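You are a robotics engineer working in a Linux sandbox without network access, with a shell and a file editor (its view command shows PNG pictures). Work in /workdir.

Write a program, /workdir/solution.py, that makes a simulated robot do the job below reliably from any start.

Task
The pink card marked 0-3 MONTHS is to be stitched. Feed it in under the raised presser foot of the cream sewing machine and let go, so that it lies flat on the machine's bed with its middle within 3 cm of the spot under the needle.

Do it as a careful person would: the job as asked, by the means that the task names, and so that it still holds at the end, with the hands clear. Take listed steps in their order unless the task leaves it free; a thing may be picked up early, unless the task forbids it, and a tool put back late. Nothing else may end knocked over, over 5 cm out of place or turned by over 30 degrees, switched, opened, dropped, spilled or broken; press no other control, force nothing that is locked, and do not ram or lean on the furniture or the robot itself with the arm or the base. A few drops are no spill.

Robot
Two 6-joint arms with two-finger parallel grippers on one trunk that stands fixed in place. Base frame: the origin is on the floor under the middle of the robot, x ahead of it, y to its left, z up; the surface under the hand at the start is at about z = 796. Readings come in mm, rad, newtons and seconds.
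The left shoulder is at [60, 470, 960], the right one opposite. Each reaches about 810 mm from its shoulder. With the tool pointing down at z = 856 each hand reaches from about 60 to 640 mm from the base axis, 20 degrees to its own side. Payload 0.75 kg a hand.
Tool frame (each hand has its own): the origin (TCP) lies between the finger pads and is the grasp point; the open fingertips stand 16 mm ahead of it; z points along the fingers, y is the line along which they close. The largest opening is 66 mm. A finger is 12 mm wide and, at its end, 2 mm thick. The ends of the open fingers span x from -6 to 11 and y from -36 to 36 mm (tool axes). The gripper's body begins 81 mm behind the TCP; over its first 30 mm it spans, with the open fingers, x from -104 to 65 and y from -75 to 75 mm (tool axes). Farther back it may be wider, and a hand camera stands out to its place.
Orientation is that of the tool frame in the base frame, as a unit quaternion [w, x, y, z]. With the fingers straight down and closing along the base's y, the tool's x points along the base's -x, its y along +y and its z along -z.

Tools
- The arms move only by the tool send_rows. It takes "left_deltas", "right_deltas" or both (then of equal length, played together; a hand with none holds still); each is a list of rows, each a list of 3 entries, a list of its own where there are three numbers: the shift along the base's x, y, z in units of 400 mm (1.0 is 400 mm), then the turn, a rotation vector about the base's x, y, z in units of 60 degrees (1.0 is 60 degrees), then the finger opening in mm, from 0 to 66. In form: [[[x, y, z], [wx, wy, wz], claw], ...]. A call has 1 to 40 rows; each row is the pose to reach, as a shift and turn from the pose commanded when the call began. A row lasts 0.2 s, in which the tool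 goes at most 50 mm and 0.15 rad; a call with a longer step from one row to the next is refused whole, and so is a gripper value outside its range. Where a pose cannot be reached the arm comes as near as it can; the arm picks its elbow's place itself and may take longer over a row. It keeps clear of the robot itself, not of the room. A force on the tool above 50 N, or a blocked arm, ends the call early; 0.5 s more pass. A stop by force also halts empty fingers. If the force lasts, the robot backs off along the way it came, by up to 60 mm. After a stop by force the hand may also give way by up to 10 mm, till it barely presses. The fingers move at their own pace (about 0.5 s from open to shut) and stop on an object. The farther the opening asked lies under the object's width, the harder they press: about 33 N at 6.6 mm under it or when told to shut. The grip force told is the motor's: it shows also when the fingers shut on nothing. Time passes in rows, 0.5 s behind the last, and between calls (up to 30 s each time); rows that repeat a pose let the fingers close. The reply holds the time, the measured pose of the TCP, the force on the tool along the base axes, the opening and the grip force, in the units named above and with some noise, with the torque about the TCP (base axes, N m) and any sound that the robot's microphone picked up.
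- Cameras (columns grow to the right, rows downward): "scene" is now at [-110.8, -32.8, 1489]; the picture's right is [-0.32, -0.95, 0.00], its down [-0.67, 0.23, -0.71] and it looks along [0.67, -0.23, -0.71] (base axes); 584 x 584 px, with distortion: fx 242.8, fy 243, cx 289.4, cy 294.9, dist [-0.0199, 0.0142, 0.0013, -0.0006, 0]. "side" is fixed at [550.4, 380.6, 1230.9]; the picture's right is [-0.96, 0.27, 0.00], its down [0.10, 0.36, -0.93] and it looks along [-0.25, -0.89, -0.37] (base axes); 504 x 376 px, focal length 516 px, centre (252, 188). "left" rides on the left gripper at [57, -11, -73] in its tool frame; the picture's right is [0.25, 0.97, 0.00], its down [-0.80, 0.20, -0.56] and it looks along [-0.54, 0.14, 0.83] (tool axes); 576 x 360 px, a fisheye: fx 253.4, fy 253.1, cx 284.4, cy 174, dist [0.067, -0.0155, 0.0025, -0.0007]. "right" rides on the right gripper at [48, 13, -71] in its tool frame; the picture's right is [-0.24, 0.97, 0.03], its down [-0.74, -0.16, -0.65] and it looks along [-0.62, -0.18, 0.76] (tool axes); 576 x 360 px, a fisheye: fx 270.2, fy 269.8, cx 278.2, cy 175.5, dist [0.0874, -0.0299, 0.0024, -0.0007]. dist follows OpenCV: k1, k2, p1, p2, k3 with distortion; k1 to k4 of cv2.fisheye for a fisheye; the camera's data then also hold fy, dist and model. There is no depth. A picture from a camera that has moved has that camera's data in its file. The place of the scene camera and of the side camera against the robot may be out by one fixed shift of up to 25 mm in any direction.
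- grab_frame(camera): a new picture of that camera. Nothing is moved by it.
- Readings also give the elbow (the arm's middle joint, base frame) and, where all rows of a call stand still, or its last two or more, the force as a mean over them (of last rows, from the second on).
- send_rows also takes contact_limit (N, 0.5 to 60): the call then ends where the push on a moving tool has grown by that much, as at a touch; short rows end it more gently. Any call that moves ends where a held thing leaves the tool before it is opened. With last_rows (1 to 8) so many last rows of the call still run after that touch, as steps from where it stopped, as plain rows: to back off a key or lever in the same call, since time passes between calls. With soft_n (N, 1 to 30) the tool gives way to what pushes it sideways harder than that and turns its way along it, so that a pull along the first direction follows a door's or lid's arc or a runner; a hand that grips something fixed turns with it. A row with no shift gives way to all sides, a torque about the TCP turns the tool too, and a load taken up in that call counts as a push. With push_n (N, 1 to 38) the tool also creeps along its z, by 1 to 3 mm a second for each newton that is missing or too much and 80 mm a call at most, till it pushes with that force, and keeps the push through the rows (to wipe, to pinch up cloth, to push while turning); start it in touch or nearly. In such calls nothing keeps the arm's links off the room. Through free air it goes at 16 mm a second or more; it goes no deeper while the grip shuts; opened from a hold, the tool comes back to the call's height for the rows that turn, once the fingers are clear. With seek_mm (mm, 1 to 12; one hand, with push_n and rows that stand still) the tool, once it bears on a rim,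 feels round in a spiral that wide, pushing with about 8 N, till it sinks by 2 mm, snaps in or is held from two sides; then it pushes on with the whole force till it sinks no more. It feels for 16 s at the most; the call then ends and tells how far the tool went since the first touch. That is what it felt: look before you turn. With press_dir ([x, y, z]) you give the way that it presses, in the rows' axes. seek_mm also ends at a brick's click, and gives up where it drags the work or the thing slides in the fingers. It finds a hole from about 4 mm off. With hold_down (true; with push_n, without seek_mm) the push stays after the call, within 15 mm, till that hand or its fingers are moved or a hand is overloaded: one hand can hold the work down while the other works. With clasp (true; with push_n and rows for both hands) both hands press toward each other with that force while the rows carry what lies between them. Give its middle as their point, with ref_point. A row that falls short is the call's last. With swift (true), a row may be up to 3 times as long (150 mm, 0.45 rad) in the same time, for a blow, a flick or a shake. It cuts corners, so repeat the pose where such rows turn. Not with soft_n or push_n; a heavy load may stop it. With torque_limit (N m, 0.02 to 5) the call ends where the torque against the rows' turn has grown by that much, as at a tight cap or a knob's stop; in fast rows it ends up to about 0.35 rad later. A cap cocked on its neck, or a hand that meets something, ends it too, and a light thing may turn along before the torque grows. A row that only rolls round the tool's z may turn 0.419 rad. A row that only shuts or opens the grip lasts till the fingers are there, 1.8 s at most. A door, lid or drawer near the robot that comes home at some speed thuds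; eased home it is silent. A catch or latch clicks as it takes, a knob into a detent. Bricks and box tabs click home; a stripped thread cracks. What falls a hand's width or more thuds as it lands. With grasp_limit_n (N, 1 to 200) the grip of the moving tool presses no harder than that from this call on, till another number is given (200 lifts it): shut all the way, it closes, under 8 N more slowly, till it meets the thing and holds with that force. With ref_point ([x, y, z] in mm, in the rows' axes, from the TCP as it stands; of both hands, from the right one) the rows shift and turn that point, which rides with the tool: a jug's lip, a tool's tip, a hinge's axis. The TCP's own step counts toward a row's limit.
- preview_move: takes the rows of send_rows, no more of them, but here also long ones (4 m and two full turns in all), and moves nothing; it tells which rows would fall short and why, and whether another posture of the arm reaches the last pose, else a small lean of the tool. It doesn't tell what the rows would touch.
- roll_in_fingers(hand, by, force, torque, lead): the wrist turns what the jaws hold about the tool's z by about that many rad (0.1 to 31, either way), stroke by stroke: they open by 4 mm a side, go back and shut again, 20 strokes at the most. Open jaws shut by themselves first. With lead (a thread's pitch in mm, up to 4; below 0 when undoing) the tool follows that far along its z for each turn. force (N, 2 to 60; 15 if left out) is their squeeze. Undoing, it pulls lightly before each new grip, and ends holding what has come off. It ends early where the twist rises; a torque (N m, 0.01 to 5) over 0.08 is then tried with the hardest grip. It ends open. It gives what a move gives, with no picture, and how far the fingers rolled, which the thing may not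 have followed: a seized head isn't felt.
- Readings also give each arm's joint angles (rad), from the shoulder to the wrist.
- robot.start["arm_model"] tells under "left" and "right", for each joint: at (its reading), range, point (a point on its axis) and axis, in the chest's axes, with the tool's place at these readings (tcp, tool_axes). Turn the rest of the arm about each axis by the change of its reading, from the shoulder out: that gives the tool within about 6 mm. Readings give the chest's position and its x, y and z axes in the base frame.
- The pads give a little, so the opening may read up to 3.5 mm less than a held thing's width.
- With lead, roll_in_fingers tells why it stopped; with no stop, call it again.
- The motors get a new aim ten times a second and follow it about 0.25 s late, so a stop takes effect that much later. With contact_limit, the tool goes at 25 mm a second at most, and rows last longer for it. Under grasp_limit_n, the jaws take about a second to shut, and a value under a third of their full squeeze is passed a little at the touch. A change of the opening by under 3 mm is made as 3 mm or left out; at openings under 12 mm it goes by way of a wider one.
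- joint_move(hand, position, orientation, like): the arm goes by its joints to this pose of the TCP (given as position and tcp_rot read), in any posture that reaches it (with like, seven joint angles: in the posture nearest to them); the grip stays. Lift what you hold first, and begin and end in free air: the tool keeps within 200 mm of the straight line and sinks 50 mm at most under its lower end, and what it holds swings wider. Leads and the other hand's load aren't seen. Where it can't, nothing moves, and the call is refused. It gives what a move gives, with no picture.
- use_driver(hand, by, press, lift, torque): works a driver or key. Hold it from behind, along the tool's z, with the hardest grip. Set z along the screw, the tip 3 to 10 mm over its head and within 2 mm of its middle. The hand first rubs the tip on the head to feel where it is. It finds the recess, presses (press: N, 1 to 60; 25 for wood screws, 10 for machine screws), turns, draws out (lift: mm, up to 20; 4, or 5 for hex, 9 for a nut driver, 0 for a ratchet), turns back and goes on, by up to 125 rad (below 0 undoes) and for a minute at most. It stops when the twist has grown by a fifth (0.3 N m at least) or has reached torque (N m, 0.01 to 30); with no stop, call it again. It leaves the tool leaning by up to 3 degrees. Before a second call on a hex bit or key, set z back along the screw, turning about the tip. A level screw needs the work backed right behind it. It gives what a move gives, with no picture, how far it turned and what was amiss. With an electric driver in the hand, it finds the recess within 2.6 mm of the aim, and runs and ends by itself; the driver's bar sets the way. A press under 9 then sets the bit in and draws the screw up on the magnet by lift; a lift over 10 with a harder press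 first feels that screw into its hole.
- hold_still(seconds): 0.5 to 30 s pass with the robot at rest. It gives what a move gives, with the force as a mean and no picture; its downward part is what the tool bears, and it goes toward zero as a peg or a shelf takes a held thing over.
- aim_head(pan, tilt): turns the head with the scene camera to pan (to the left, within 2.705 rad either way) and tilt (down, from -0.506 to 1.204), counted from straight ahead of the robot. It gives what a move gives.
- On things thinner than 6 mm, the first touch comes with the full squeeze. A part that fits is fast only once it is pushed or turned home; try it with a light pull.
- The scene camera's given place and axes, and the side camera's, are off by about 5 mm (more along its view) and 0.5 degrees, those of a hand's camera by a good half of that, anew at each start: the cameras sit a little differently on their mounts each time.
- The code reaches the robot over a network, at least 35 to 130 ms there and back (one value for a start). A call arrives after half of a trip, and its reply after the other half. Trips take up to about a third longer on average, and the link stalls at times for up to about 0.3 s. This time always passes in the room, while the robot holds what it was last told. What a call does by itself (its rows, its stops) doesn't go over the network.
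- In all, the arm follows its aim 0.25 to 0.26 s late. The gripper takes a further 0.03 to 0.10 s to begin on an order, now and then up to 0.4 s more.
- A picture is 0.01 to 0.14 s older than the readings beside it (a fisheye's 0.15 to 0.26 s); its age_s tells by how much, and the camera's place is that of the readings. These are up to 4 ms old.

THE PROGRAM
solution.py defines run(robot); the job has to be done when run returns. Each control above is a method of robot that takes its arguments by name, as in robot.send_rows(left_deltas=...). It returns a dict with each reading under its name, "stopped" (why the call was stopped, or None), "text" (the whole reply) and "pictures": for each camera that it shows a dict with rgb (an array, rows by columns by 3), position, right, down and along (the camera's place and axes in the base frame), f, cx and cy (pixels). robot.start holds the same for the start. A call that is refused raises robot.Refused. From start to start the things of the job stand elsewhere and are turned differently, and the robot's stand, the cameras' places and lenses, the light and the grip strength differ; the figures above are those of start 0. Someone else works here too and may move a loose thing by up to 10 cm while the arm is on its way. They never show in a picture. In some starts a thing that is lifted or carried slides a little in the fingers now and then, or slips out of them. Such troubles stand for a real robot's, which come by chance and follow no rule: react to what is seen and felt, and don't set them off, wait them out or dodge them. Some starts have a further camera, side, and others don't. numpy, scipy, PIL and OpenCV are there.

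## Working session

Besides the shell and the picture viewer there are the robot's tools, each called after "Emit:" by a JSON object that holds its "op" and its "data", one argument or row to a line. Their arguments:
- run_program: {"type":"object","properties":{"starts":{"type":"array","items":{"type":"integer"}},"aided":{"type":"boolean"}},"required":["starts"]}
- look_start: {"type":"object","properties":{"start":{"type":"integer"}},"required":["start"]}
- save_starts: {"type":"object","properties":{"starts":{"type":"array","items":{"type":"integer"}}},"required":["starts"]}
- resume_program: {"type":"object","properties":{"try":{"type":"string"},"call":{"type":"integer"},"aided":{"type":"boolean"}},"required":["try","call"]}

Start 0 reads:
t: 0.0
left_position: [289.6, -15.2, 1014.2]
left_tcp_rot: [-0.004, 0.0, 1.0, 0.007]
left_force: [1.4, -1.8, 1.2]
left_wrist_torque: [0.03, 0.07, -0.01]
left_width: 66.0
left_finger_force: 0.1
left_joint angles: [1.129, 0.761, 0.0, 0.546, 0.0, 1.85, 1.127]
left_elbow: [167.1, 243.9, 1135.9]
right_position: [349.4, -366.0, 1054.7]
right_tcp_rot: [-0.003, -0.001, 1.0, 0.0]
right_force: [0.5, 0.2, -0.3]
right_wrist_torque: [0.03, 0.07, 0.01]
right_width: 66.0
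right_finger_force: 0.0
right_joint angles: [0.344, -0.166, 0.0, 1.775, 0.002, 1.541, 0.342]
right_elbow: [69.1, -466.9, 1266.1]
chest position: [-0.0, 0.1, 960.2]
chest axes: [[1.0, 0.0, 0.0], [0.0, 1.0, 0.0], [0.0, 0.0, 1.0]]
head pan, tilt: [-0.328, 0.784]
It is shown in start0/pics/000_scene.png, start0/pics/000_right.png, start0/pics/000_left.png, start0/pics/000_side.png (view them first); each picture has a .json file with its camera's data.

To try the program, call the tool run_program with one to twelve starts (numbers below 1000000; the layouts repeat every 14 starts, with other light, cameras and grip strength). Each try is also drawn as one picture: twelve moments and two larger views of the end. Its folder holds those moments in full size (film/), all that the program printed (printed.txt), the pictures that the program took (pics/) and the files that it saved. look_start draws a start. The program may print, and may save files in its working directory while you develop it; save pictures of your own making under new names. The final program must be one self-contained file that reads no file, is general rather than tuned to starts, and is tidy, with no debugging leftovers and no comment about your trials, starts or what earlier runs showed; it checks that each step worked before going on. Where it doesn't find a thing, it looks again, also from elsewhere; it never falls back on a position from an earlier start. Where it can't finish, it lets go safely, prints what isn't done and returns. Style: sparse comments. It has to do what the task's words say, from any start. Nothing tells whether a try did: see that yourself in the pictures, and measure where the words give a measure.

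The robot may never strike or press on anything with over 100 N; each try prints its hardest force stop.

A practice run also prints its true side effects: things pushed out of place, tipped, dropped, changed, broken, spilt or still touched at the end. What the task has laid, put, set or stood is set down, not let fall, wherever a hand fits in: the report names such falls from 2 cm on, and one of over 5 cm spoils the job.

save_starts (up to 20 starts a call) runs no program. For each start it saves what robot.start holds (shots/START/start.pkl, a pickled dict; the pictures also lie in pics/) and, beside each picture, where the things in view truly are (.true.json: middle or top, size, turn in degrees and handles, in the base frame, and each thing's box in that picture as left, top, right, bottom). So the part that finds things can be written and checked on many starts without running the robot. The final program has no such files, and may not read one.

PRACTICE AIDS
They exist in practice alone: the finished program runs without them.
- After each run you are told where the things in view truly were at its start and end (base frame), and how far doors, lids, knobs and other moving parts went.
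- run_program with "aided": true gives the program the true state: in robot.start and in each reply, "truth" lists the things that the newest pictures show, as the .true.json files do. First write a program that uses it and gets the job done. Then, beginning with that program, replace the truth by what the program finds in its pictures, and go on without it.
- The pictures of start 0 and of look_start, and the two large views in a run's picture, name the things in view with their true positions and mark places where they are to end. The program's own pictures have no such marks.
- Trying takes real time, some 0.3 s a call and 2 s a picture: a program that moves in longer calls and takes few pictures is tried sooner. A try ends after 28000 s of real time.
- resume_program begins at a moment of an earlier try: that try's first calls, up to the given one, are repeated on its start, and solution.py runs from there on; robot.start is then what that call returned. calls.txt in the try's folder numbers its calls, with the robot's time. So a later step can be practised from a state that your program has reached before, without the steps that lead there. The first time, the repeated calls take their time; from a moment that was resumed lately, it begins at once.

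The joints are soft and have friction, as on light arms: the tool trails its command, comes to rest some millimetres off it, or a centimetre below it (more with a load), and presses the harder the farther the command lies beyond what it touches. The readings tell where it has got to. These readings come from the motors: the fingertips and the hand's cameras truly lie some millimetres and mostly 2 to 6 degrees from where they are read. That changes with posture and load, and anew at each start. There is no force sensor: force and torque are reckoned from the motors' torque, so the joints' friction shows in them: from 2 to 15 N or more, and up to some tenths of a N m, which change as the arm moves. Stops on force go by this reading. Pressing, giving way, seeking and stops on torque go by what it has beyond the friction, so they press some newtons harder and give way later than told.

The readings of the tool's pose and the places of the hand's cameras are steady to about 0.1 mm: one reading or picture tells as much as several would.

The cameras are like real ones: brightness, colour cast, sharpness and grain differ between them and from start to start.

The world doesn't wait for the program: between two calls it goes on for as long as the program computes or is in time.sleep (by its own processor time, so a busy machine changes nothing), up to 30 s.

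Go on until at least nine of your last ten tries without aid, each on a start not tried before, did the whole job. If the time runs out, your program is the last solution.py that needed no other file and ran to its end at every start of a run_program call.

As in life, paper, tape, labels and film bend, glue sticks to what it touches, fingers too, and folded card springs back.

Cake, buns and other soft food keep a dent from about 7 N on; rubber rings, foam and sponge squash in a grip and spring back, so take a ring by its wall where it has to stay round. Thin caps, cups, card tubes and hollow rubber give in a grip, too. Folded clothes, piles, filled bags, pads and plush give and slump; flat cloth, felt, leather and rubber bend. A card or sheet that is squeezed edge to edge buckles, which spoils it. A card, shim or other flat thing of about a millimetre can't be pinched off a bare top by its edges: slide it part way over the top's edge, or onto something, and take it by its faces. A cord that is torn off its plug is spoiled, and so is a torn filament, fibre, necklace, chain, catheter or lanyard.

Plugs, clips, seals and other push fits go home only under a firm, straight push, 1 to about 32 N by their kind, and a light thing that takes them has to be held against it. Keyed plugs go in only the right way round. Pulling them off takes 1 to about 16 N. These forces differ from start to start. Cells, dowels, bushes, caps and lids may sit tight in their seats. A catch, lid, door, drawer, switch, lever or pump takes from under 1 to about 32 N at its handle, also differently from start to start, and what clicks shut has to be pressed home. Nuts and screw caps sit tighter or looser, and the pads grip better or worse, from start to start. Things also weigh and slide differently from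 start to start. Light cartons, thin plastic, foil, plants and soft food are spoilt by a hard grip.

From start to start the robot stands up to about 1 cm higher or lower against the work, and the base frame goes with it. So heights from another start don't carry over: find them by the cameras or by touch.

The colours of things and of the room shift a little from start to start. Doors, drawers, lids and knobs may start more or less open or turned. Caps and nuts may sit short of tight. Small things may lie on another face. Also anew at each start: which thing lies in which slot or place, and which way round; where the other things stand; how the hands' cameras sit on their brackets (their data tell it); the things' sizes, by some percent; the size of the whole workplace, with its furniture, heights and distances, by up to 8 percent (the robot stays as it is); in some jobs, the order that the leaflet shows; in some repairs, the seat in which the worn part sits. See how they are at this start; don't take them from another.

```bash
cd /workdir && ls -laR . | head -50 && for f in start0/pics/*.json; do echo $f; cat $f; echo; done
```

```text
.:
total 16
drwxr-xr-x  4 agent agent 4096 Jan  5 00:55 .
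drwxr-xr-x 22 root  root  4096 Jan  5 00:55 ..
drwxr-xr-x  2 agent agent 4096 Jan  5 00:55 pics
drwxr-xr-x  3 agent agent 4096 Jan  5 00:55 start0

./pics:
total 8
drwxr-xr-x 2 agent agent 4096 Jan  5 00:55 .
drwxr-xr-x 4 agent agent 4096 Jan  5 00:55 ..

./start0:
total 12
drwxr-xr-x 3 agent agent 4096 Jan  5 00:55 .
drwxr-xr-x 4 agent agent 4096 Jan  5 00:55 ..
drwxr-xr-x 2 agent agent 4096 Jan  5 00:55 pics

./start0/pics:
total 1412
drwxr-xr-x 2 agent agent   4096 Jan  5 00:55 .
drwxr-xr-x 3 agent agent   4096 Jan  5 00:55 ..
-rw-r--r-- 1 agent agent    272 Jan  1  1970 000_left.json
-rw-r--r-- 1 agent agent 285297 Jan  1  1970 000_left.png
-rw-r--r-- 1 agent agent    276 Jan  1  1970 000_right.json
-rw-r--r-- 1 agent agent 291141 Jan  1  1970 000_right.png
-rw-r--r-- 1 agent agent    276 Jan  1  1970 000_scene.json
-rw-r--r-- 1 agent agent 535495 Jan  1  1970 000_scene.png
-rw-r--r-- 1 agent agent    196 Jan  1  1970 000_side.json
-rw-r--r-- 1 agent agent 300574 Jan  1  1970 000_side.png
start0/pics/000_left.json
{"position": [233.4, -28.3, 1088.0], "right": [-0.2489, 0.9684, 0.0199], "down": [0.8064, 0.1959, 0.5579], "along": [0.5363, 0.1549, -0.8297], "f": 253.4, "cx": 284.4, "cy": 174.0, "fy": 253.1, "dist": [0.067, -0.0155, 0.0025, -0.0007], "model": "fisheye", "age_s": 0.182}
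start0/pics/000_right.json
{"position": [302.2, -353.3, 1126.0], "right": [0.2363, 0.9711, -0.0344], "down": [0.7495, -0.1596, 0.6424], "along": [0.6184, -0.1776, -0.7656], "f": 270.2, "cx": 278.2, "cy": 175.5, "fy": 269.8, "dist": [0.0874, -0.0299, 0.0024, -0.0007], "model": "fisheye", "age_s": 0.188}
start0/pics/000_scene.json
{"position": [-110.8, -32.8, 1489.0], "right": [-0.3227, -0.9465, 0.0], "down": [-0.668, 0.2277, -0.7085], "along": [0.6706, -0.2286, -0.7057], "f": 242.8, "cx": 289.4, "cy": 294.9, "fy": 243.0, "dist": [-0.0199, 0.0142, 0.0013, -0.0006, 0], "model": "radial", "age_s": 0.089}
start0/pics/000_side.json
{"position": [550.4, 380.6, 1230.9], "right": [-0.9618, 0.2737, 0.0], "down": [0.1012, 0.3555, -0.9292], "along": [-0.2543, -0.8937, -0.3696], "f": 516.5, "cx": 252.0, "cy": 188.0, "age_s": 0.089}
```

View /workdir/start0/pics/000_scene.png

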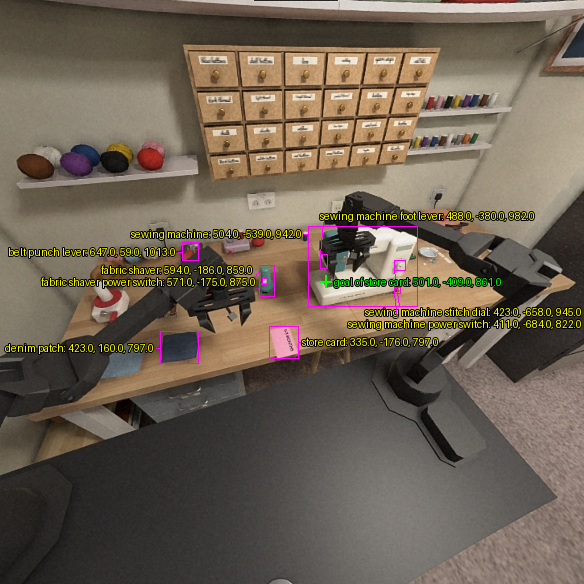

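View /workdir/start0/pics/000_right.png

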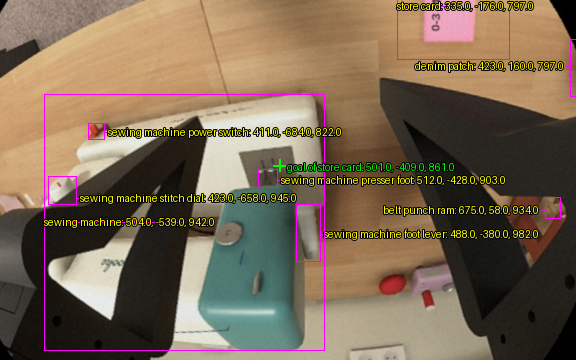

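View /workdir/start0/pics/000_left.png

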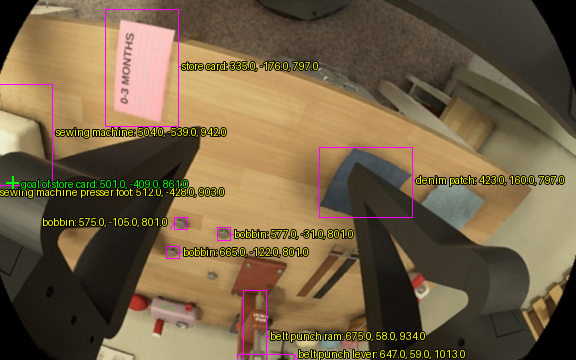

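View /workdir/start0/pics/000_side.png

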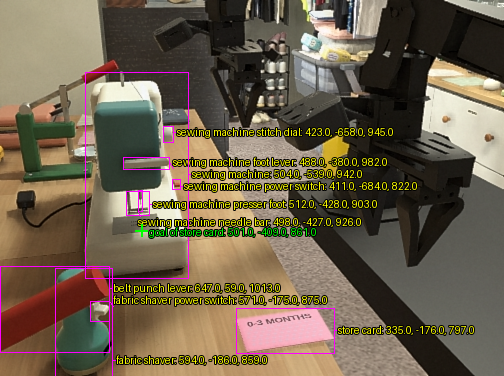

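Emit:
{"op": "save_starts", "data": {
  "starts": [0,1,2,3,4,5,6,7,8,9,10,11,12,13,14,15,16,17,18,19]
}}

```text
shots/0: start.pkl, pics/000_scene.true.json, pics/000_right.true.json, pics/000_left.true.json, pics/000_side.true.json
shots/1: start.pkl, pics/000_scene.true.json, pics/000_right.true.json, pics/000_left.true.json, pics/000_side.true.json
shots/2: start.pkl, pics/000_scene.true.json, pics/000_right.true.json, pics/000_left.true.json, pics/000_side.true.json
shots/3: start.pkl, pics/000_scene.true.json, pics/000_right.true.json, pics/000_left.true.json, pics/000_side.true.json
shots/4: start.pkl, pics/000_scene.true.json, pics/000_right.true.json, pics/000_left.true.json, pics/000_side.true.json
shots/5: start.pkl, pics/000_scene.true.json, pics/000_right.true.json, pics/000_left.true.json, pics/000_side.true.json
shots/6: start.pkl, pics/000_scene.true.json, pics/000_right.true.json, pics/000_left.true.json, pics/000_side.true.json
shots/7: start.pkl, pics/000_scene.true.json, pics/000_right.true.json, pics/000_left.true.json, pics/000_side.true.json
shots/8: start.pkl, pics/000_scene.true.json, pics/000_right.true.json, pics/000_left.true.json, pics/000_side.true.json
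shots/9: start.pkl, pics/000_scene.true.json, pics/000_right.true.json, pics/000_left.true.json, pics/000_side.true.json
shots/10: start.pkl, pics/000_scene.true.json, pics/000_right.true.json, pics/000_left.true.json, pics/000_side.true.json
shots/11: start.pkl, pics/000_scene.true.json, pics/000_right.true.json, pics/000_left.true.json, pics/000_side.true.json
shots/12: start.pkl, pics/000_scene.true.json, pics/000_right.true.json, pics/000_left.true.json, pics/000_side.true.json
shots/13: start.pkl, pics/000_scene.true.json, pics/000_right.true.json, pics/000_left.true.json, pics/000_side.true.json
shots/14: start.pkl, pics/000_scene.true.json, pics/000_right.true.json, pics/000_left.true.json, pics/000_side.true.json
shots/15: start.pkl, pics/000_scene.true.json, pics/000_right.true.json, pics/000_left.true.json, pics/000_side.true.json
shots/16: start.pkl, pics/000_scene.true.json, pics/000_right.true.json, pics/000_left.true.json, pics/000_side.true.json
shots/17: start.pkl, pics/000_scene.true.json, pics/000_right.true.json, pics/000_left.true.json, pics/000_side.true.json
shots/18: start.pkl, pics/000_scene.true.json, pics/000_right.true.json, pics/000_left.true.json, pics/000_side.true.json
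shots/19: start.pkl, pics/000_scene.true.json, pics/000_right.true.json, pics/000_left.true.json, pics/000_side.true.json
```

```bash
cd /workdir && ls -R shots | head -40; nproc; python3 -c "import cv2,scipy,numpy,sys;print(cv2.__version__,scipy.__version__,numpy.__version__,sys.version)"; pip list 2>/dev/null
```

```text
shots:
0
1
10
11
12
13
14
15
16
17
18
19
2
3
4
5
6
7
8
9

shots/0:
pics
start.pkl

shots/0/pics:
000_left.json
000_left.png
000_left.true.json
000_right.json
000_right.png
000_right.true.json
000_scene.json
000_scene.png
000_scene.true.json
000_side.json
000_side.png
000_side.true.json

2
4.12.0 1.16.1 2.3.5 3.13.15 (main, Aug  5 2026, 12:25:43) [GCC 15.3.0]
```

```bash
cd /workdir && cat shots/0/pics/000_scene.true.json; echo; cat shots/0/pics/000_side.true.json; echo; python3 -c "
import pickle,pprint
s=pickle.load(open('shots/0/start.pkl','rb'))
for k,v in s.items():
    if k=='pictures':
        for c,p in v.items(): print(c,{a:(b if a!='rgb' else b.shape) for a,b in p.items()})
    else: print(k); pprint.pprint(v,width=200)
"
```

```text
{"time_s": 0.0, "things": [{"name": "store card", "centre": [335.0, -176.0, 797.0], "size": [118.0, 71.0, 2.0], "yaw": 177.0, "tilt": 0, "foot_top_z": [796.0, 799.0], "box": [269, 326, 298, 358]}, {"name": "sewing machine bed", "top": [499.0, -446.0, 861.0], "size": [158.0, 130.0], "yaw": -93.0}, {"name": "sewing machine foot lever", "centre": [488.0, -380.0, 982.0], "handles": [[465.0, -378.0, 982.0]], "moves": "turns", "axis": [-0.05, -1.0, 0.0], "pivot": [512.0, -381.0, 982.0], "now": 0.1, "shut_open": [0.0, 50.0], "box": [320, 254, 327, 268]}, {"name": "sewing machine needle bar", "centre": [498.0, -427.0, 926.0], "moves": "slides", "axis": [0.0, 0.0, -1.0], "now": 1.0, "shut_open": [0.0, 25.0]}, {"name":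 "sewing machine presser foot", "centre": [512.0, -428.0, 903.0], "moves": "slides", "axis": [0.0, 0.0, -1.0], "now": 0.0, "shut_open": [0.0, 21.0]}, {"name": "sewing machine", "centre": [504.0, -539.0, 942.0], "size": [354.0, 158.0, 291.0], "yaw": -93.0, "tilt": 0, "foot_top_z": [796.0, 1087.0], "box": [308, 226, 417, 306]}, {"name": "denim patch", "centre": [423.0, 160.0, 797.0], "corners": [[473.0, 103.0, 797.0], [486.0, 212.0, 797.0], [376.0, 219.0, 801.0], [363.0, 110.0, 797.0]], "top_z": 801.0, "own_corners": [[486.0, 212.0, 797.0], [376.0, 219.0, 801.0], [363.0, 110.0, 797.0], [473.0, 103.0, 797.0]], "lies_open": 1.0, "box": [160, 331, 198, 363]}, {"name": "sewing machine stitch dial", "centre": [423.0, -658.0, 945.0], "handles": [[419.0, -658.0, 945.0]], "moves": "turns", "axis": [1.0, -0.05, 0.0], "pivot": [433.0, -659.0, 945.0], "now": 0.0, "shut_open": [0.0, 120.0], "box": [394, 260, 405, 270]}, {"name": "fabric shaver power switch", "centre": [571.0, -175.0, 875.0], "handles": [[564.0, -171.0, 875.0]], "moves": "slides", "axis": [0.0, 0.0, 1.0], "now": -0.0, "shut_open": [0.0, 13.0], "box": [262, 278, 267, 284]}, {"name": "bobbin", "centre": [577.0, -31.0, 801.0], "size": [20.0, 19.0, 11.0], "yaw": 147.0, "tilt": 0, "foot_top_z": [796.0, 807.0]}, {"name": "belt punch lever", "centre": [647.0, 59.0, 1013.0], "handles": [[589.0, 62.0, 1039.0]], "moves": "turns", "axis": [-0.05, -1.0, 0.0], "pivot": [761.0, 54.0, 962.0], "now": -0.0, "shut_open": [0.0, 32.0], "box": [182, 242, 198, 260]}, {"name": "bobbin", "centre": [575.0, -105.0, 801.0], "size": [20.0, 19.0, 11.0], "yaw": 131.0, "tilt": 0, "foot_top_z": [796.0, 807.0]}, {"name": "fabric shaver", "centre": [594.0, -186.0, 859.0], "size": [63.0, 63.0, 126.0], "yaw": -117.0, "tilt": 0, "foot_top_z": [796.0, 922.0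], "box": [259, 265, 274, 296]}, {"name": "sewing machine power switch", "centre": [411.0, -684.0, 822.0], "handles": [[403.0, -684.0, 822.0]], "moves": "slides", "axis": [0.0, 0.0, 1.0], "now": -0.0, "shut_open": [0.0, 13.0], "box": [394, 287, 400, 293]}, {"name": "belt punch ram", "centre": [675.0, 58.0, 934.0], "moves": "slides", "axis": [0.0, 0.0, -1.0], "now": -0.0, "shut_open": [0.0, 35.0]}, {"name": "bobbin", "centre": [665.0, -122.0, 801.0], "size": [20.0, 19.0, 11.0], "yaw": -166.0, "tilt": 0, "foot_top_z": [796.0, 807.0]}]}
{"time_s": 0.0, "things": [{"name": "store card", "centre": [335.0, -176.0, 797.0], "size": [118.0, 71.0, 2.0], "yaw": 177.0, "tilt": 0, "foot_top_z": [796.0, 799.0], "box": [236, 308, 334, 353]}, {"name": "sewing machine bed", "top": [499.0, -446.0, 861.0], "size": [158.0, 130.0], "yaw": -93.0}, {"name": "sewing machine foot lever", "centre": [488.0, -380.0, 982.0], "handles": [[465.0, -378.0, 982.0]], "moves": "turns", "axis": [-0.05, -1.0, 0.0], "pivot": [512.0, -381.0, 982.0], "now": 0.1, "shut_open": [0.0, 50.0], "box": [123, 157, 169, 169]}, {"name": "sewing machine needle bar", "centre": [498.0, -427.0, 926.0], "moves": "slides", "axis": [0.0, 0.0, -1.0], "now": 1.0, "shut_open": [0.0, 25.0], "box": [138, 190, 142, 211]}, {"name": "sewing machine presser foot", "centre": [512.0, -428.0, 903.0], "moves": "slides", "axis": [0.0, 0.0, -1.0], "now": 0.0, "shut_open": [0.0, 21.0], "box": [126, 191, 149, 215]}, {"name": "sewing machine", "centre": [504.0, -539.0, 942.0], "size": [354.0, 158.0, 291.0], "yaw": -93.0, "tilt": 0, "foot_top_z": [796.0, 1087.0], "box": [85, 72, 188, 278]}, {"name": "denim patch", "centre": [423.0, 160.0, 797.0], "corners": [[473.0, 103.0, 797.0], [486.0, 212.0, 797.0], [376.0, 219.0, 801.0], [363.0, 110.0, 797.0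]], "top_z": 801.0, "own_corners": [[486.0, 212.0, 797.0], [376.0, 219.0, 801.0], [363.0, 110.0, 797.0], [473.0, 103.0, 797.0]], "lies_open": 1.0}, {"name": "sewing machine stitch dial", "centre": [423.0, -658.0, 945.0], "handles": [[419.0, -658.0, 945.0]], "moves": "turns", "axis": [1.0, -0.05, 0.0], "pivot": [433.0, -659.0, 945.0], "now": 0.0, "shut_open": [0.0, 120.0], "box": [163, 126, 173, 142]}, {"name": "fabric shaver power switch", "centre": [571.0, -175.0, 875.0], "handles": [[564.0, -171.0, 875.0]], "moves": "slides", "axis": [0.0, 0.0, 1.0], "now": -0.0, "shut_open": [0.0, 13.0], "box": [90, 301, 109, 321]}, {"name": "bobbin", "centre": [577.0, -31.0, 801.0], "size": [20.0, 19.0, 11.0], "yaw": 147.0, "tilt": 0, "foot_top_z": [796.0, 807.0]}, {"name": "belt punch lever", "centre": [647.0, 59.0, 1013.0], "handles": [[589.0, 62.0, 1039.0]], "moves": "turns", "axis": [-0.05, -1.0, 0.0], "pivot": [761.0, 54.0, 962.0], "now": -0.0, "shut_open": [0.0, 32.0], "box": [0, 266, 109, 352]}, {"name": "bobbin", "centre": [575.0, -105.0, 801.0], "size": [20.0, 19.0, 11.0], "yaw": 131.0, "tilt": 0, "foot_top_z": [796.0, 807.0]}, {"name": "fabric shaver", "centre": [594.0, -186.0, 859.0], "size": [63.0, 63.0, 126.0], "yaw": -117.0, "tilt": 0, "foot_top_z": [796.0, 922.0], "box": [55, 268, 112, 376]}, {"name": "sewing machine power switch", "centre": [411.0, -684.0, 822.0], "handles": [[403.0, -684.0, 822.0]], "moves": "slides", "axis": [0.0, 0.0, 1.0], "now": -0.0, "shut_open": [0.0, 13.0], "box": [172, 179, 180, 189]}, {"name": "belt punch ram", "centre": [675.0, 58.0, 934.0], "moves": "slides", "axis": [0.0, 0.0, -1.0], "now": -0.0, "shut_open": [0.0, 35.0]}, {"name": "bobbin", "centre": [665.0, -122.0, 801.0], "size": [20.0, 19.0, 11.0], "yaw": -166.0, "tilt": 0, "foot_top_z":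 [796.0, 807.0]}]}
stopped
None
text
('t: 0.0\n'
 'left_position: [289.6, -15.2, 1014.2]\n'
 'left_tcp_rot: [-0.004, 0.0, 1.0, 0.007]\n'
 'left_force: [1.4, -1.8, 1.2]\n'
 'left_wrist_torque: [0.03, 0.07, -0.01]\n'
 'left_width: 66.0\n'
 'left_finger_force: 0.1\n'
 'left_joint angles: [1.129, 0.761, 0.0, 0.546, 0.0, 1.85, 1.127]\n'
 'left_elbow: [167.1, 243.9, 1135.9]\n'
 'right_position: [349.4, -366.0, 1054.7]\n'
 'right_tcp_rot: [-0.003, -0.001, 1.0, 0.0]\n'
 'right_force: [0.5, 0.2, -0.3]\n'
 'right_wrist_torque: [0.03, 0.07, 0.01]\n'
 'right_width: 66.0\n'
 'right_finger_force: 0.0\n'
 'right_joint angles: [0.344, -0.166, 0.0, 1.775, 0.002, 1.541, 0.342]\n'
 'right_elbow: [69.1, -466.9, 1266.1]\n'
 'chest position: [-0.0, 0.1, 960.2]\n'
 'chest axes: [[1.0, 0.0, 0.0], [0.0, 1.0, 0.0], [0.0, 0.0, 1.0]]\n'
 'head pan, tilt: [-0.328, 0.784]')
t
0.0
left_position
[289.6, -15.2, 1014.2]
left_tcp_rot
[-0.004, 0.0, 1.0, 0.007]
left_force
[1.4, -1.8, 1.2]
left_wrist_torque
[0.03, 0.07, -0.01]
left_width
66.0
left_finger_force
0.1
left_joint angles
[1.129, 0.761, 0.0, 0.546, 0.0, 1.85, 1.127]
left_elbow
[167.1, 243.9, 1135.9]
right_position
[349.4, -366.0, 1054.7]
right_tcp_rot
[-0.003, -0.001, 1.0, 0.0]
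right_force
[0.5, 0.2, -0.3]
right_wrist_torque
[0.03, 0.07, 0.01]
right_width
66.0
right_finger_force
0.0
right_joint angles
[0.344, -0.166, 0.0, 1.775, 0.002, 1.541, 0.342]
right_elbow
[69.1, -466.9, 1266.1]
chest position
[-0.0, 0.1, 960.2]
chest axes
[[1.0, 0.0, 0.0], [0.0, 1.0, 0.0], [0.0, 0.0, 1.0]]
head pan, tilt
[-0.328, 0.784]
scene {'position': array([-110.8,  -32.8, 1489. ]), 'right': array([-0.3227, -0.9465,  0.    ]), 'down': array([-0.668 ,  0.2277, -0.7085]), 'along': array([ 0.6706, -0.2286, -0.7057]), 'f': 242.8, 'cx': 289.4, 'cy': 294.9, 'fy': 243.0, 'dist': array([-0.0199,  0.0142,  0.0013, -0.0006,  0.    ]), 'model': 'radial', 'age_s': 0.089, 'rgb': (584, 584, 3)}
right {'position': array([ 302.2, -353.3, 1126. ]), 'right': array([ 0.2363,  0.9711, -0.0344]), 'down': array([ 0.7495, -0.1596,  0.6424]), 'along': array([ 0.6184, -0.1776, -0.7656]), 'f': 270.2, 'cx': 278.2, 'cy': 175.5, 'fy': 269.8, 'dist': array([ 0.0874, -0.0299,  0.0024, -0.0007]), 'model': 'fisheye', 'age_s': 0.188, 'rgb': (360, 576, 3)}
left {'position': array([ 233.4,  -28.3, 1088. ]), 'right': array([-0.2489,  0.9684,  0.0199]), 'down': array([0.8064, 0.1959, 0.5579]), 'along': array([ 0.5363,  0.1549, -0.8297]), 'f': 253.4, 'cx': 284.4, 'cy': 174.0, 'fy': 253.1, 'dist': array([ 0.067 , -0.0155,  0.0025, -0.0007]), 'model': 'fisheye', 'age_s': 0.182, 'rgb': (360, 576, 3)}
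side {'position': array([ 550.4,  380.6, 1230.9]), 'right': array([-0.9618,  0.2737,  0.    ]), 'down': array([ 0.1012,  0.3555, -0.9292]), 'along': array([-0.2543, -0.8937, -0.3696]), 'f': 516.5, 'cx': 252.0, 'cy': 188.0, 'age_s': 0.089, 'rgb': (376, 504, 3)}
arm_model
{'left': {'at': [1.12888, 0.76166, 0.0, 0.54629, 0.00035, 1.85022, 1.12766],
          'axis': [[0.0, 0.0, -1.0], [0.9039, 0.4277, 0.0], [0.0, 0.0, 0.0], [0.9039, 0.4277, 0.0], [-0.413, 0.8729, -0.2599], [0.9039, 0.4277, -0.0003], [0.0073, -0.0148, 0.9999]],
          'point': [[60.0, 470.0, -48.0], [60.0, 470.0, 0.0], [60.0, 470.0, 0.0], [167.0, 243.9, 176.0], [249.6, 69.3, 228.0], [290.9, -18.0, 254.0], [290.1, -16.4, 149.2]],
          'range': [[-3.05433, 3.05433], [-1.81514, 1.22173], [0.0, 0.0], [0.03491, 3.10669], [-3.05433, 3.05433], [-1.8326, 2.19911], [-3.05433, 3.05433]],
          'slides': [False, False, False, False, False, False, False],
          'tcp': [289.5, -15.0, 54.3],
          'tool_axes': [[-1.0, 0.0004, 0.0065], [0.0005, 0.9999, 0.0148], [-0.0065, 0.0148, -0.9999]]},
 'right': {'at': [0.34453, -0.16581, 0.0, 1.77448, 0.00209, 1.54043, 0.34191],
           'axis': [[0.0, 0.0, 1.0], [-0.3378, 0.9412, 0.0], [0.0, 0.0, 0.0], [-0.3378, 0.9412, 0.0], [0.9406, 0.3375, -0.0378], [-0.3377, 0.9413, 0.0021], [-0.0077, -0.0005, -1.0]],
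           'point': [[60.0, -470.0, -48.1], [60.0, -470.0, 0.0], [60.0, -470.0, 0.0], [68.7, -466.9, 305.7], [256.8, -399.4, 298.2], [350.8, -365.6, 294.4], [350.0, -365.7, 189.6]],
           'range': [[-3.05433, 3.05433], [-1.81514, 1.22173], [0.0, 0.0], [0.03491, 3.10669], [-3.05433, 3.05433], [-1.8326, 2.19911], [-3.05433, 3.05433]],
           'slides': [False, False, False, False, False, False, False],
           'tcp': [349.4, -365.7, 94.6],
           'tool_axes': [[-1.0, -0.0017, 0.0069], [-0.0017, 1.0, -0.0005], [-0.0069, -0.0005, -1.0]]}}
```

```bash
cd /workdir && cat > tab.py <<'E'
import pickle,json,glob,sys
for n in map(int,sys.argv[1:]):
    s=pickle.load(open(f'shots/{n}/start.pkl','rb'))
    T={}
    for f in glob.glob(f'shots/{n}/pics/*.true.json'):
        for t in json.load(open(f))['things']: T[t['name']]=t
    c=T.get('store card',{});b=T.get('sewing machine bed',{});m=T.get('sewing machine',{})
    print(n,'card',c.get('centre'),c.get('size'),c.get('yaw'),'| bed',b.get('top'),b.get('size'),b.get('yaw'),'| needle',T.get('sewing machine needle bar',{}).get('centre'),'foot',T.get('sewing machine presser foot',{}).get('centre'),T.get('sewing machine presser foot',{}).get('now'),T.get('sewing machine presser foot',{}).get('shut_open'),'| m',m.get('centre'),m.get('size'))
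    print('    L',s['left_position'],'R',s['right_position'],list(s['pictures']),s['head pan, tilt'],s['chest position'],s['pictures']['scene']['position'],s['pictures']['scene']['f'],s['pictures']['scene']['rgb'].shape,s['pictures']['left']['rgb'].shape, [k for k in T if not k.startswith('sewing')])
E
python3 tab.py $(seq 0 19)
python3 -c "
import cv2,numpy as np
ims=[cv2.resize(cv2.imread(f'shots/{n}/pics/000_scene.png'),(584,584)) for n in range(1,7)]
cv2.imwrite('m1.png',np.vstack([np.hstack(ims[:3]),np.hstack(ims[3:])]))
ims=[cv2.resize(cv2.imread(f'shots/{n}/pics/000_scene.png'),(584,584)) for n in range(7,13)]
cv2.imwrite('m2.png',np.vstack([np.hstack(ims[:3]),np.hstack(ims[3:])]))
"
```

```text
0 card [335.0, -176.0, 797.0] [118.0, 71.0, 2.0] 177.0 | bed [499.0, -446.0, 861.0] [158.0, 130.0] -93.0 | needle [498.0, -427.0, 926.0] foot [512.0, -428.0, 903.0] 0.0 [0.0, 21.0] | m [504.0, -539.0, 942.0] [354.0, 158.0, 291.0]
    L [289.6, -15.2, 1014.2] R [349.4, -366.0, 1054.7] ['scene', 'right', 'left', 'side'] [-0.328, 0.784] [-0.0, 0.1, 960.2] [-110.8  -32.8 1489. ] 242.8 (584, 584, 3) (360, 576, 3) ['store card', 'denim patch', 'fabric shaver power switch', 'bobbin', 'belt punch lever', 'fabric shaver', 'belt punch ram']
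1 card [760.0, -286.0, 840.0] [123.0, 74.0, 2.0] 175.0 | bed [803.0, -512.0, 907.0] [164.0, 135.0] -95.0 | needle None foot None None None | m None None
    L [395.9, 468.8, 1085.9] R [338.7, -423.8, 1090.7] ['scene', 'right', 'left', 'side'] [-0.449, 0.744] [-0.0, 0.1, 959.9] [-113.2  -45.2 1493.1] 246.8 (584, 584, 3) (360, 576, 3) ['store card']
2 card [517.0, -226.0, 807.0] [118.0, 71.0, 2.0] 173.0 | bed [490.0, -482.0, 871.0] [159.0, 131.0] -97.0 | needle None foot [503.0, -465.0, 912.0] 0.0 [0.0, 21.0] | m [488.0, -576.0, 951.0] [355.0, 159.0, 292.0]
    L [395.5, 469.3, 1035.9] R [337.3, -382.5, 1112.4] ['scene', 'right', 'left', 'side'] [-0.588, 0.972] [-0.1, -0.1, 960.1] [-134.2  -48.5 1471.1] 256.7 (584, 584, 3) (360, 576, 3) ['store card', 'blue bib', 'hook rail second hook', 'hook rail first hook', 'yarn winder crank', 'yarn winder cone', 'fabric shaver power switch', 'denim patch', 'fabric shaver']
3 card [375.0, -211.0, 909.0] [133.0, 80.0, 3.0] 178.0 | bed [555.0, -430.0, 981.0] [178.0, 147.0] -92.0 | needle [554.0, -409.0, 1053.0] foot [569.0, -410.0, 1027.0] 0.0 [0.0, 24.0] | m [562.0, -535.0, 1071.0] [398.0, 178.0, 328.0]
    L [396.5, 470.3, 1133.8] R [285.2, -388.0, 1137.6] ['scene', 'right', 'left', 'side'] [-0.387, 0.789] [0.1, -0.0, 960.0] [-113.2  -38.4 1488.6] 321.4 (584, 584, 3) (360, 576, 3) ['store card', 'blue bib', 'yarn winder crank', 'denim patch', 'yarn winder cone', 'fabric shaver power switch', 'bag strap']
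4 card [458.0, 41.0, 804.0] [118.0, 71.0, 2.0] -175.0 | bed [584.0, -266.0, 868.0] [158.0, 130.0] -85.0 | needle [581.0, -248.0, 932.0] foot [594.0, -246.0, 909.0] 0.0 [0.0, 21.0] | m [602.0, -357.0, 948.0] [353.0, 158.0, 290.0]
    L [338.5, 103.2, 1023.2] R [311.0, -170.2, 1062.5] ['scene', 'right', 'left', 'side'] [-0.326, 0.967] [-0.1, -0.1, 959.9] [-123.8  -28.3 1471.6] 280.4 (584, 584, 3) (360, 576, 3) ['store card', 'denim patch', 'bobbin', 'fabric shaver power switch', 'belt punch lever', 'fabric shaver', 'belt punch ram']
5 card [493.0, 132.0, 891.0] [132.0, 79.0, 2.0] -174.0 | bed [626.0, -104.0, 962.0] [177.0, 145.0] -84.0 | needle [622.0, -83.0, 1035.0] foot [637.0, -82.0, 1009.0] 0.0 [0.0, 24.0] | m [648.0, -206.0, 1052.0] [395.0, 177.0, 325.0]
    L [245.9, 664.3, 1113.4] R [277.2, -86.0, 1117.3] ['scene', 'right', 'left', 'side'] [0.061, 0.602] [-0.1, 0.1, 960.1] [ -95.3    6.7 1508.5] 321.4 (584, 584, 3) (360, 576, 3) ['store card', 'blue bib', 'denim patch', 'yarn winder crank']
6 card [375.0, -5.0, 920.0] [137.0, 82.0, 3.0] -179.0 | bed [497.0, -168.0, 994.0] [183.0, 151.0] -89.0 | needle [495.0, -146.0, 1069.0] foot [510.0, -146.0, 1042.0] 0.0 [0.0, 25.0] | m [510.0, -275.0, 1087.0] [410.0, 183.0, 338.0]
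    L [277.7, 86.1, 1150.0] R [308.6, -173.9, 1150.4] ['scene', 'right', 'left', 'side'] [-0.066, 0.833] [0.2, -0.1, 960.0] [-108.9   -6.5 1484.2] 297.2 (584, 584, 3) (360, 576, 3) ['store card', 'fabric shaver power switch', 'fabric shaver', 'bobbin']
7 card [524.0, -55.0, 910.0] [135.0, 81.0, 3.0] -178.0 | bed [584.0, -334.0, 983.0] [181.0, 149.0] -88.0 | needle [581.0, -313.0, 1057.0] foot [596.0, -313.0, 1030.0] 0.0 [0.0, 24.0] | m [599.0, -440.0, 1075.0] [404.0, 181.0, 333.0]
    L [396.5, 470.3, 1134.5] R [288.6, -204.9, 1139.9] ['scene', 'right', 'left', 'side'] [-0.182, 0.661] [0.2, -0.3, 960.1] [ -99.9  -19.6 1501.8] 255.7 (584, 584, 3) (360, 576, 3) ['store card', 'blue bib', 'denim patch', 'yarn winder crank', 'belt punch lever', 'yarn winder cone', 'bag strap', 'belt punch ram']
8 card [348.0, -34.0, 801.0] [118.0, 71.0, 2.0] -179.0 | bed [520.0, -256.0, 865.0] [158.0, 130.0] -89.0 | needle None foot [531.0, -238.0, 906.0] 0.0 [0.0, 21.0] | m [530.0, -349.0, 945.0] [353.0, 158.0, 291.0]
    L [289.6, -22.9, 1018.1] R [350.2, -393.9, 1111.1] ['scene', 'right', 'left', 'side'] [-0.047, 0.949] [-0.1, -0.2, 960.1] [-117.8   -4.2 1473.1] 323.1 (584, 584, 3) (360, 576, 3) ['store card', 'bobbin', 'fabric shaver power switch', 'fabric shaver', 'snap press lever', 'denim patch']
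9 card [581.0, -269.0, 835.0] [122.0, 73.0, 2.0] -180.0 | bed [619.0, -474.0, 901.0] [163.0, 134.0] -90.0 | needle None foot [630.0, -455.0, 944.0] 0.0 [0.0, 22.0] | m [629.0, -570.0, 984.0] [364.0, 163.0, 300.0]
    L [396.1, 469.0, 1117.8] R [324.0, -434.2, 1120.2] ['scene', 'right', 'left', 'side'] [-0.375, 0.557] [-0.0, -0.1, 959.8] [-101.1  -41.8 1513.6] 243.4 (584, 584, 3) (360, 576, 3) ['store card', 'blue bib', 'hook rail first hook', 'hook rail second hook', 'yarn winder crank', 'hook rail third hook', 'yarn winder cone', 'denim patch']
10 card [438.0, -43.0, 933.0] [137.0, 82.0, 3.0] 179.0 | bed [500.0, -272.0, 1007.0] [183.0, 151.0] -91.0 | needle [499.0, -251.0, 1082.0] foot [514.0, -251.0, 1055.0] 0.0 [0.0, 25.0] | m [509.0, -380.0, 1100.0] [409.0, 183.0, 337.0]
    L [300.1, 469.3, 1160.8] R [278.7, -219.1, 1164.8] ['scene', 'right', 'left', 'side'] [-0.08, 0.656] [-0.0, 0.0, 959.9] [ -98.2   -8.7 1502.4] 266.6 (584, 584, 3) (360, 576, 3) ['store card', 'denim patch', 'blue bib', 'yarn winder crank', 'belt punch lever', 'fabric shaver power switch', 'belt punch ram', 'bag strap']
11 card [568.0, -347.0, 925.0] [136.0, 82.0, 3.0] -174.0 | bed [632.0, -616.0, 999.0] [182.0, 150.0] -84.0 | needle None foot None None None | m None None
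    L [300.4, 470.6, 1157.5] R [246.1, -338.9, 1209.4] ['scene', 'right', 'left', 'side'] [-0.288, 0.675] [-0.1, -0.1, 960.1] [-103.3  -30.7 1500.5] 298.3 (584, 584, 3) (360, 576, 3) ['store card', 'blue bib', 'hook rail first hook', 'yarn winder crank', 'yarn winder cone', 'hook rail middle hook']
12 card [354.0, -24.0, 833.0] [122.0, 73.0, 2.0] -178.0 | bed [538.0, -216.0, 898.0] [163.0, 134.0] -88.0 | needle [536.0, -197.0, 965.0] foot [549.0, -196.0, 941.0] 0.0 [0.0, 22.0] | m [552.0, -311.0, 981.0] [364.0, 163.0, 300.0]
    L [282.4, 67.3, 1053.2] R [357.5, -217.1, 1053.3] ['scene', 'right', 'left', 'side'] [-0.045, 0.817] [-0.1, 0.0, 960.0] [-107.8   -4.5 1485.7] 286.9 (584, 584, 3) (360, 576, 3) ['store card', 'bobbin', 'fabric shaver power switch', 'denim patch', 'fabric shaver', 'belt punch lever']
13 card [657.0, -218.0, 812.0] [120.0, 72.0, 2.0] 180.0 | bed [719.0, -468.0, 877.0] [161.0, 133.0] -90.0 | needle None foot None None None | m None None
    L [396.0, 469.7, 1087.7] R [294.5, -372.3, 1090.6] ['scene', 'right', 'left', 'side'] [-0.155, 0.522] [0.1, 0.1, 959.9] [ -93.2  -17.8 1517.7] 300.4 (584, 584, 3) (360, 576, 3) ['store card', 'blue bib', 'hook rail first hook', 'yarn winder crank']
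14 card [335.0, -176.0, 797.0] [118.0, 71.0, 2.0] 177.0 | bed [499.0, -446.0, 861.0] [158.0, 130.0] -93.0 | needle None foot [512.0, -428.0, 903.0] 0.0 [0.0, 21.0] | m [504.0, -539.0, 942.0] [354.0, 158.0, 291.0]
    L [395.2, 469.9, 1035.7] R [333.9, -369.9, 1129.0] ['scene', 'right', 'left', 'side'] [-0.634, 0.867] [0.1, -0.3, 960.1] [-129.8  -56.6 1480.7] 334.1 (584, 584, 3) (360, 576, 3) ['store card', 'blue bib', 'yarn winder crank', 'hook rail second hook', 'hook rail first hook', 'yarn winder cone', 'hook rail third hook', 'denim patch', 'fabric shaver power switch', 'fabric shaver']
15 card [760.0, -286.0, 840.0] [123.0, 74.0, 2.0] 175.0 | bed [803.0, -512.0, 907.0] [164.0, 135.0] -95.0 | needle None foot None None None | m None None
    L [395.2, 469.0, 1035.9] R [284.1, -371.0, 1192.6] ['scene', 'right', 'left', 'side'] [-0.15, 0.417] [0.2, 0.1, 959.9] [ -89.9  -17.9 1529.9] 335.0 (584, 584, 3) (360, 576, 3) ['store card', 'blue bib']
16 card [517.0, -226.0, 807.0] [118.0, 71.0, 2.0] 173.0 | bed [490.0, -482.0, 871.0] [159.0, 131.0] -97.0 | needle None foot [504.0, -465.0, 912.0] 0.0 [0.0, 21.0] | m [488.0, -576.0, 951.0] [355.0, 159.0, 292.0]
    L [395.2, 469.8, 1035.7] R [309.3, -350.1, 1118.7] ['scene', 'right', 'left', 'side'] [-0.394, 0.689] [-0.1, -0.1, 960.1] [-107.8  -41.3 1498.9] 335.6 (584, 584, 3) (360, 576, 3) ['store card', 'blue bib', 'hook rail second hook', 'yarn winder crank', 'yarn winder cone', 'fabric shaver power switch', 'denim patch', 'hook rail middle hook', 'fabric shaver']
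17 card [375.0, -211.0, 909.0] [133.0, 80.0, 3.0] 178.0 | bed [555.0, -430.0, 981.0] [178.0, 147.0] -92.0 | needle [554.0, -409.0, 1053.0] foot [569.0, -410.0, 1027.0] 0.0 [0.0, 24.0] | m [562.0, -535.0, 1071.0] [398.0, 178.0, 328.0]
    L [299.8, 470.4, 1166.8] R [284.8, -426.5, 1169.8] ['scene', 'right', 'left', 'side'] [-0.368, 0.677] [-0.2, -0.1, 959.8] [-106.2  -38.8 1500.1] 308.4 (584, 584, 3) (360, 576, 3) ['store card', 'blue bib', 'denim patch', 'yarn winder crank']
18 card [458.0, 41.0, 804.0] [118.0, 71.0, 2.0] -175.0 | bed [584.0, -266.0, 868.0] [158.0, 130.0] -85.0 | needle [581.0, -248.0, 932.0] foot [594.0, -246.0, 909.0] 0.0 [0.0, 21.0] | m [602.0, -357.0, 948.0] [353.0, 158.0, 290.0]
    L [343.1, 87.1, 1023.0] R [384.7, -286.5, 1050.3] ['scene', 'right', 'left', 'side'] [-0.155, 0.789] [-0.0, 0.1, 959.8] [-107.1  -15.7 1488.5] 295.8 (584, 584, 3) (360, 576, 3) ['store card', 'denim patch', 'bobbin', 'fabric shaver power switch', 'belt punch lever', 'fabric shaver', 'belt punch ram']
19 card [493.0, 132.0, 891.0] [132.0, 79.0, 2.0] -174.0 | bed [626.0, -103.0, 962.0] [177.0, 145.0] -84.0 | needle [622.0, -83.0, 1035.0] foot [637.0, -81.0, 1009.0] 0.0 [0.0, 24.0] | m [648.0, -206.0, 1052.0] [395.0, 177.0, 325.0]
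    L [304.0, 183.1, 1154.3] R [279.9, -76.8, 1116.9] ['scene', 'right', 'left', 'side'] [0.157, 0.831] [0.1, -0.2, 959.9] [-109.8   15.4 1484.3] 289.0 (584, 584, 3) (360, 576, 3) ['store card', 'bobbin']
```

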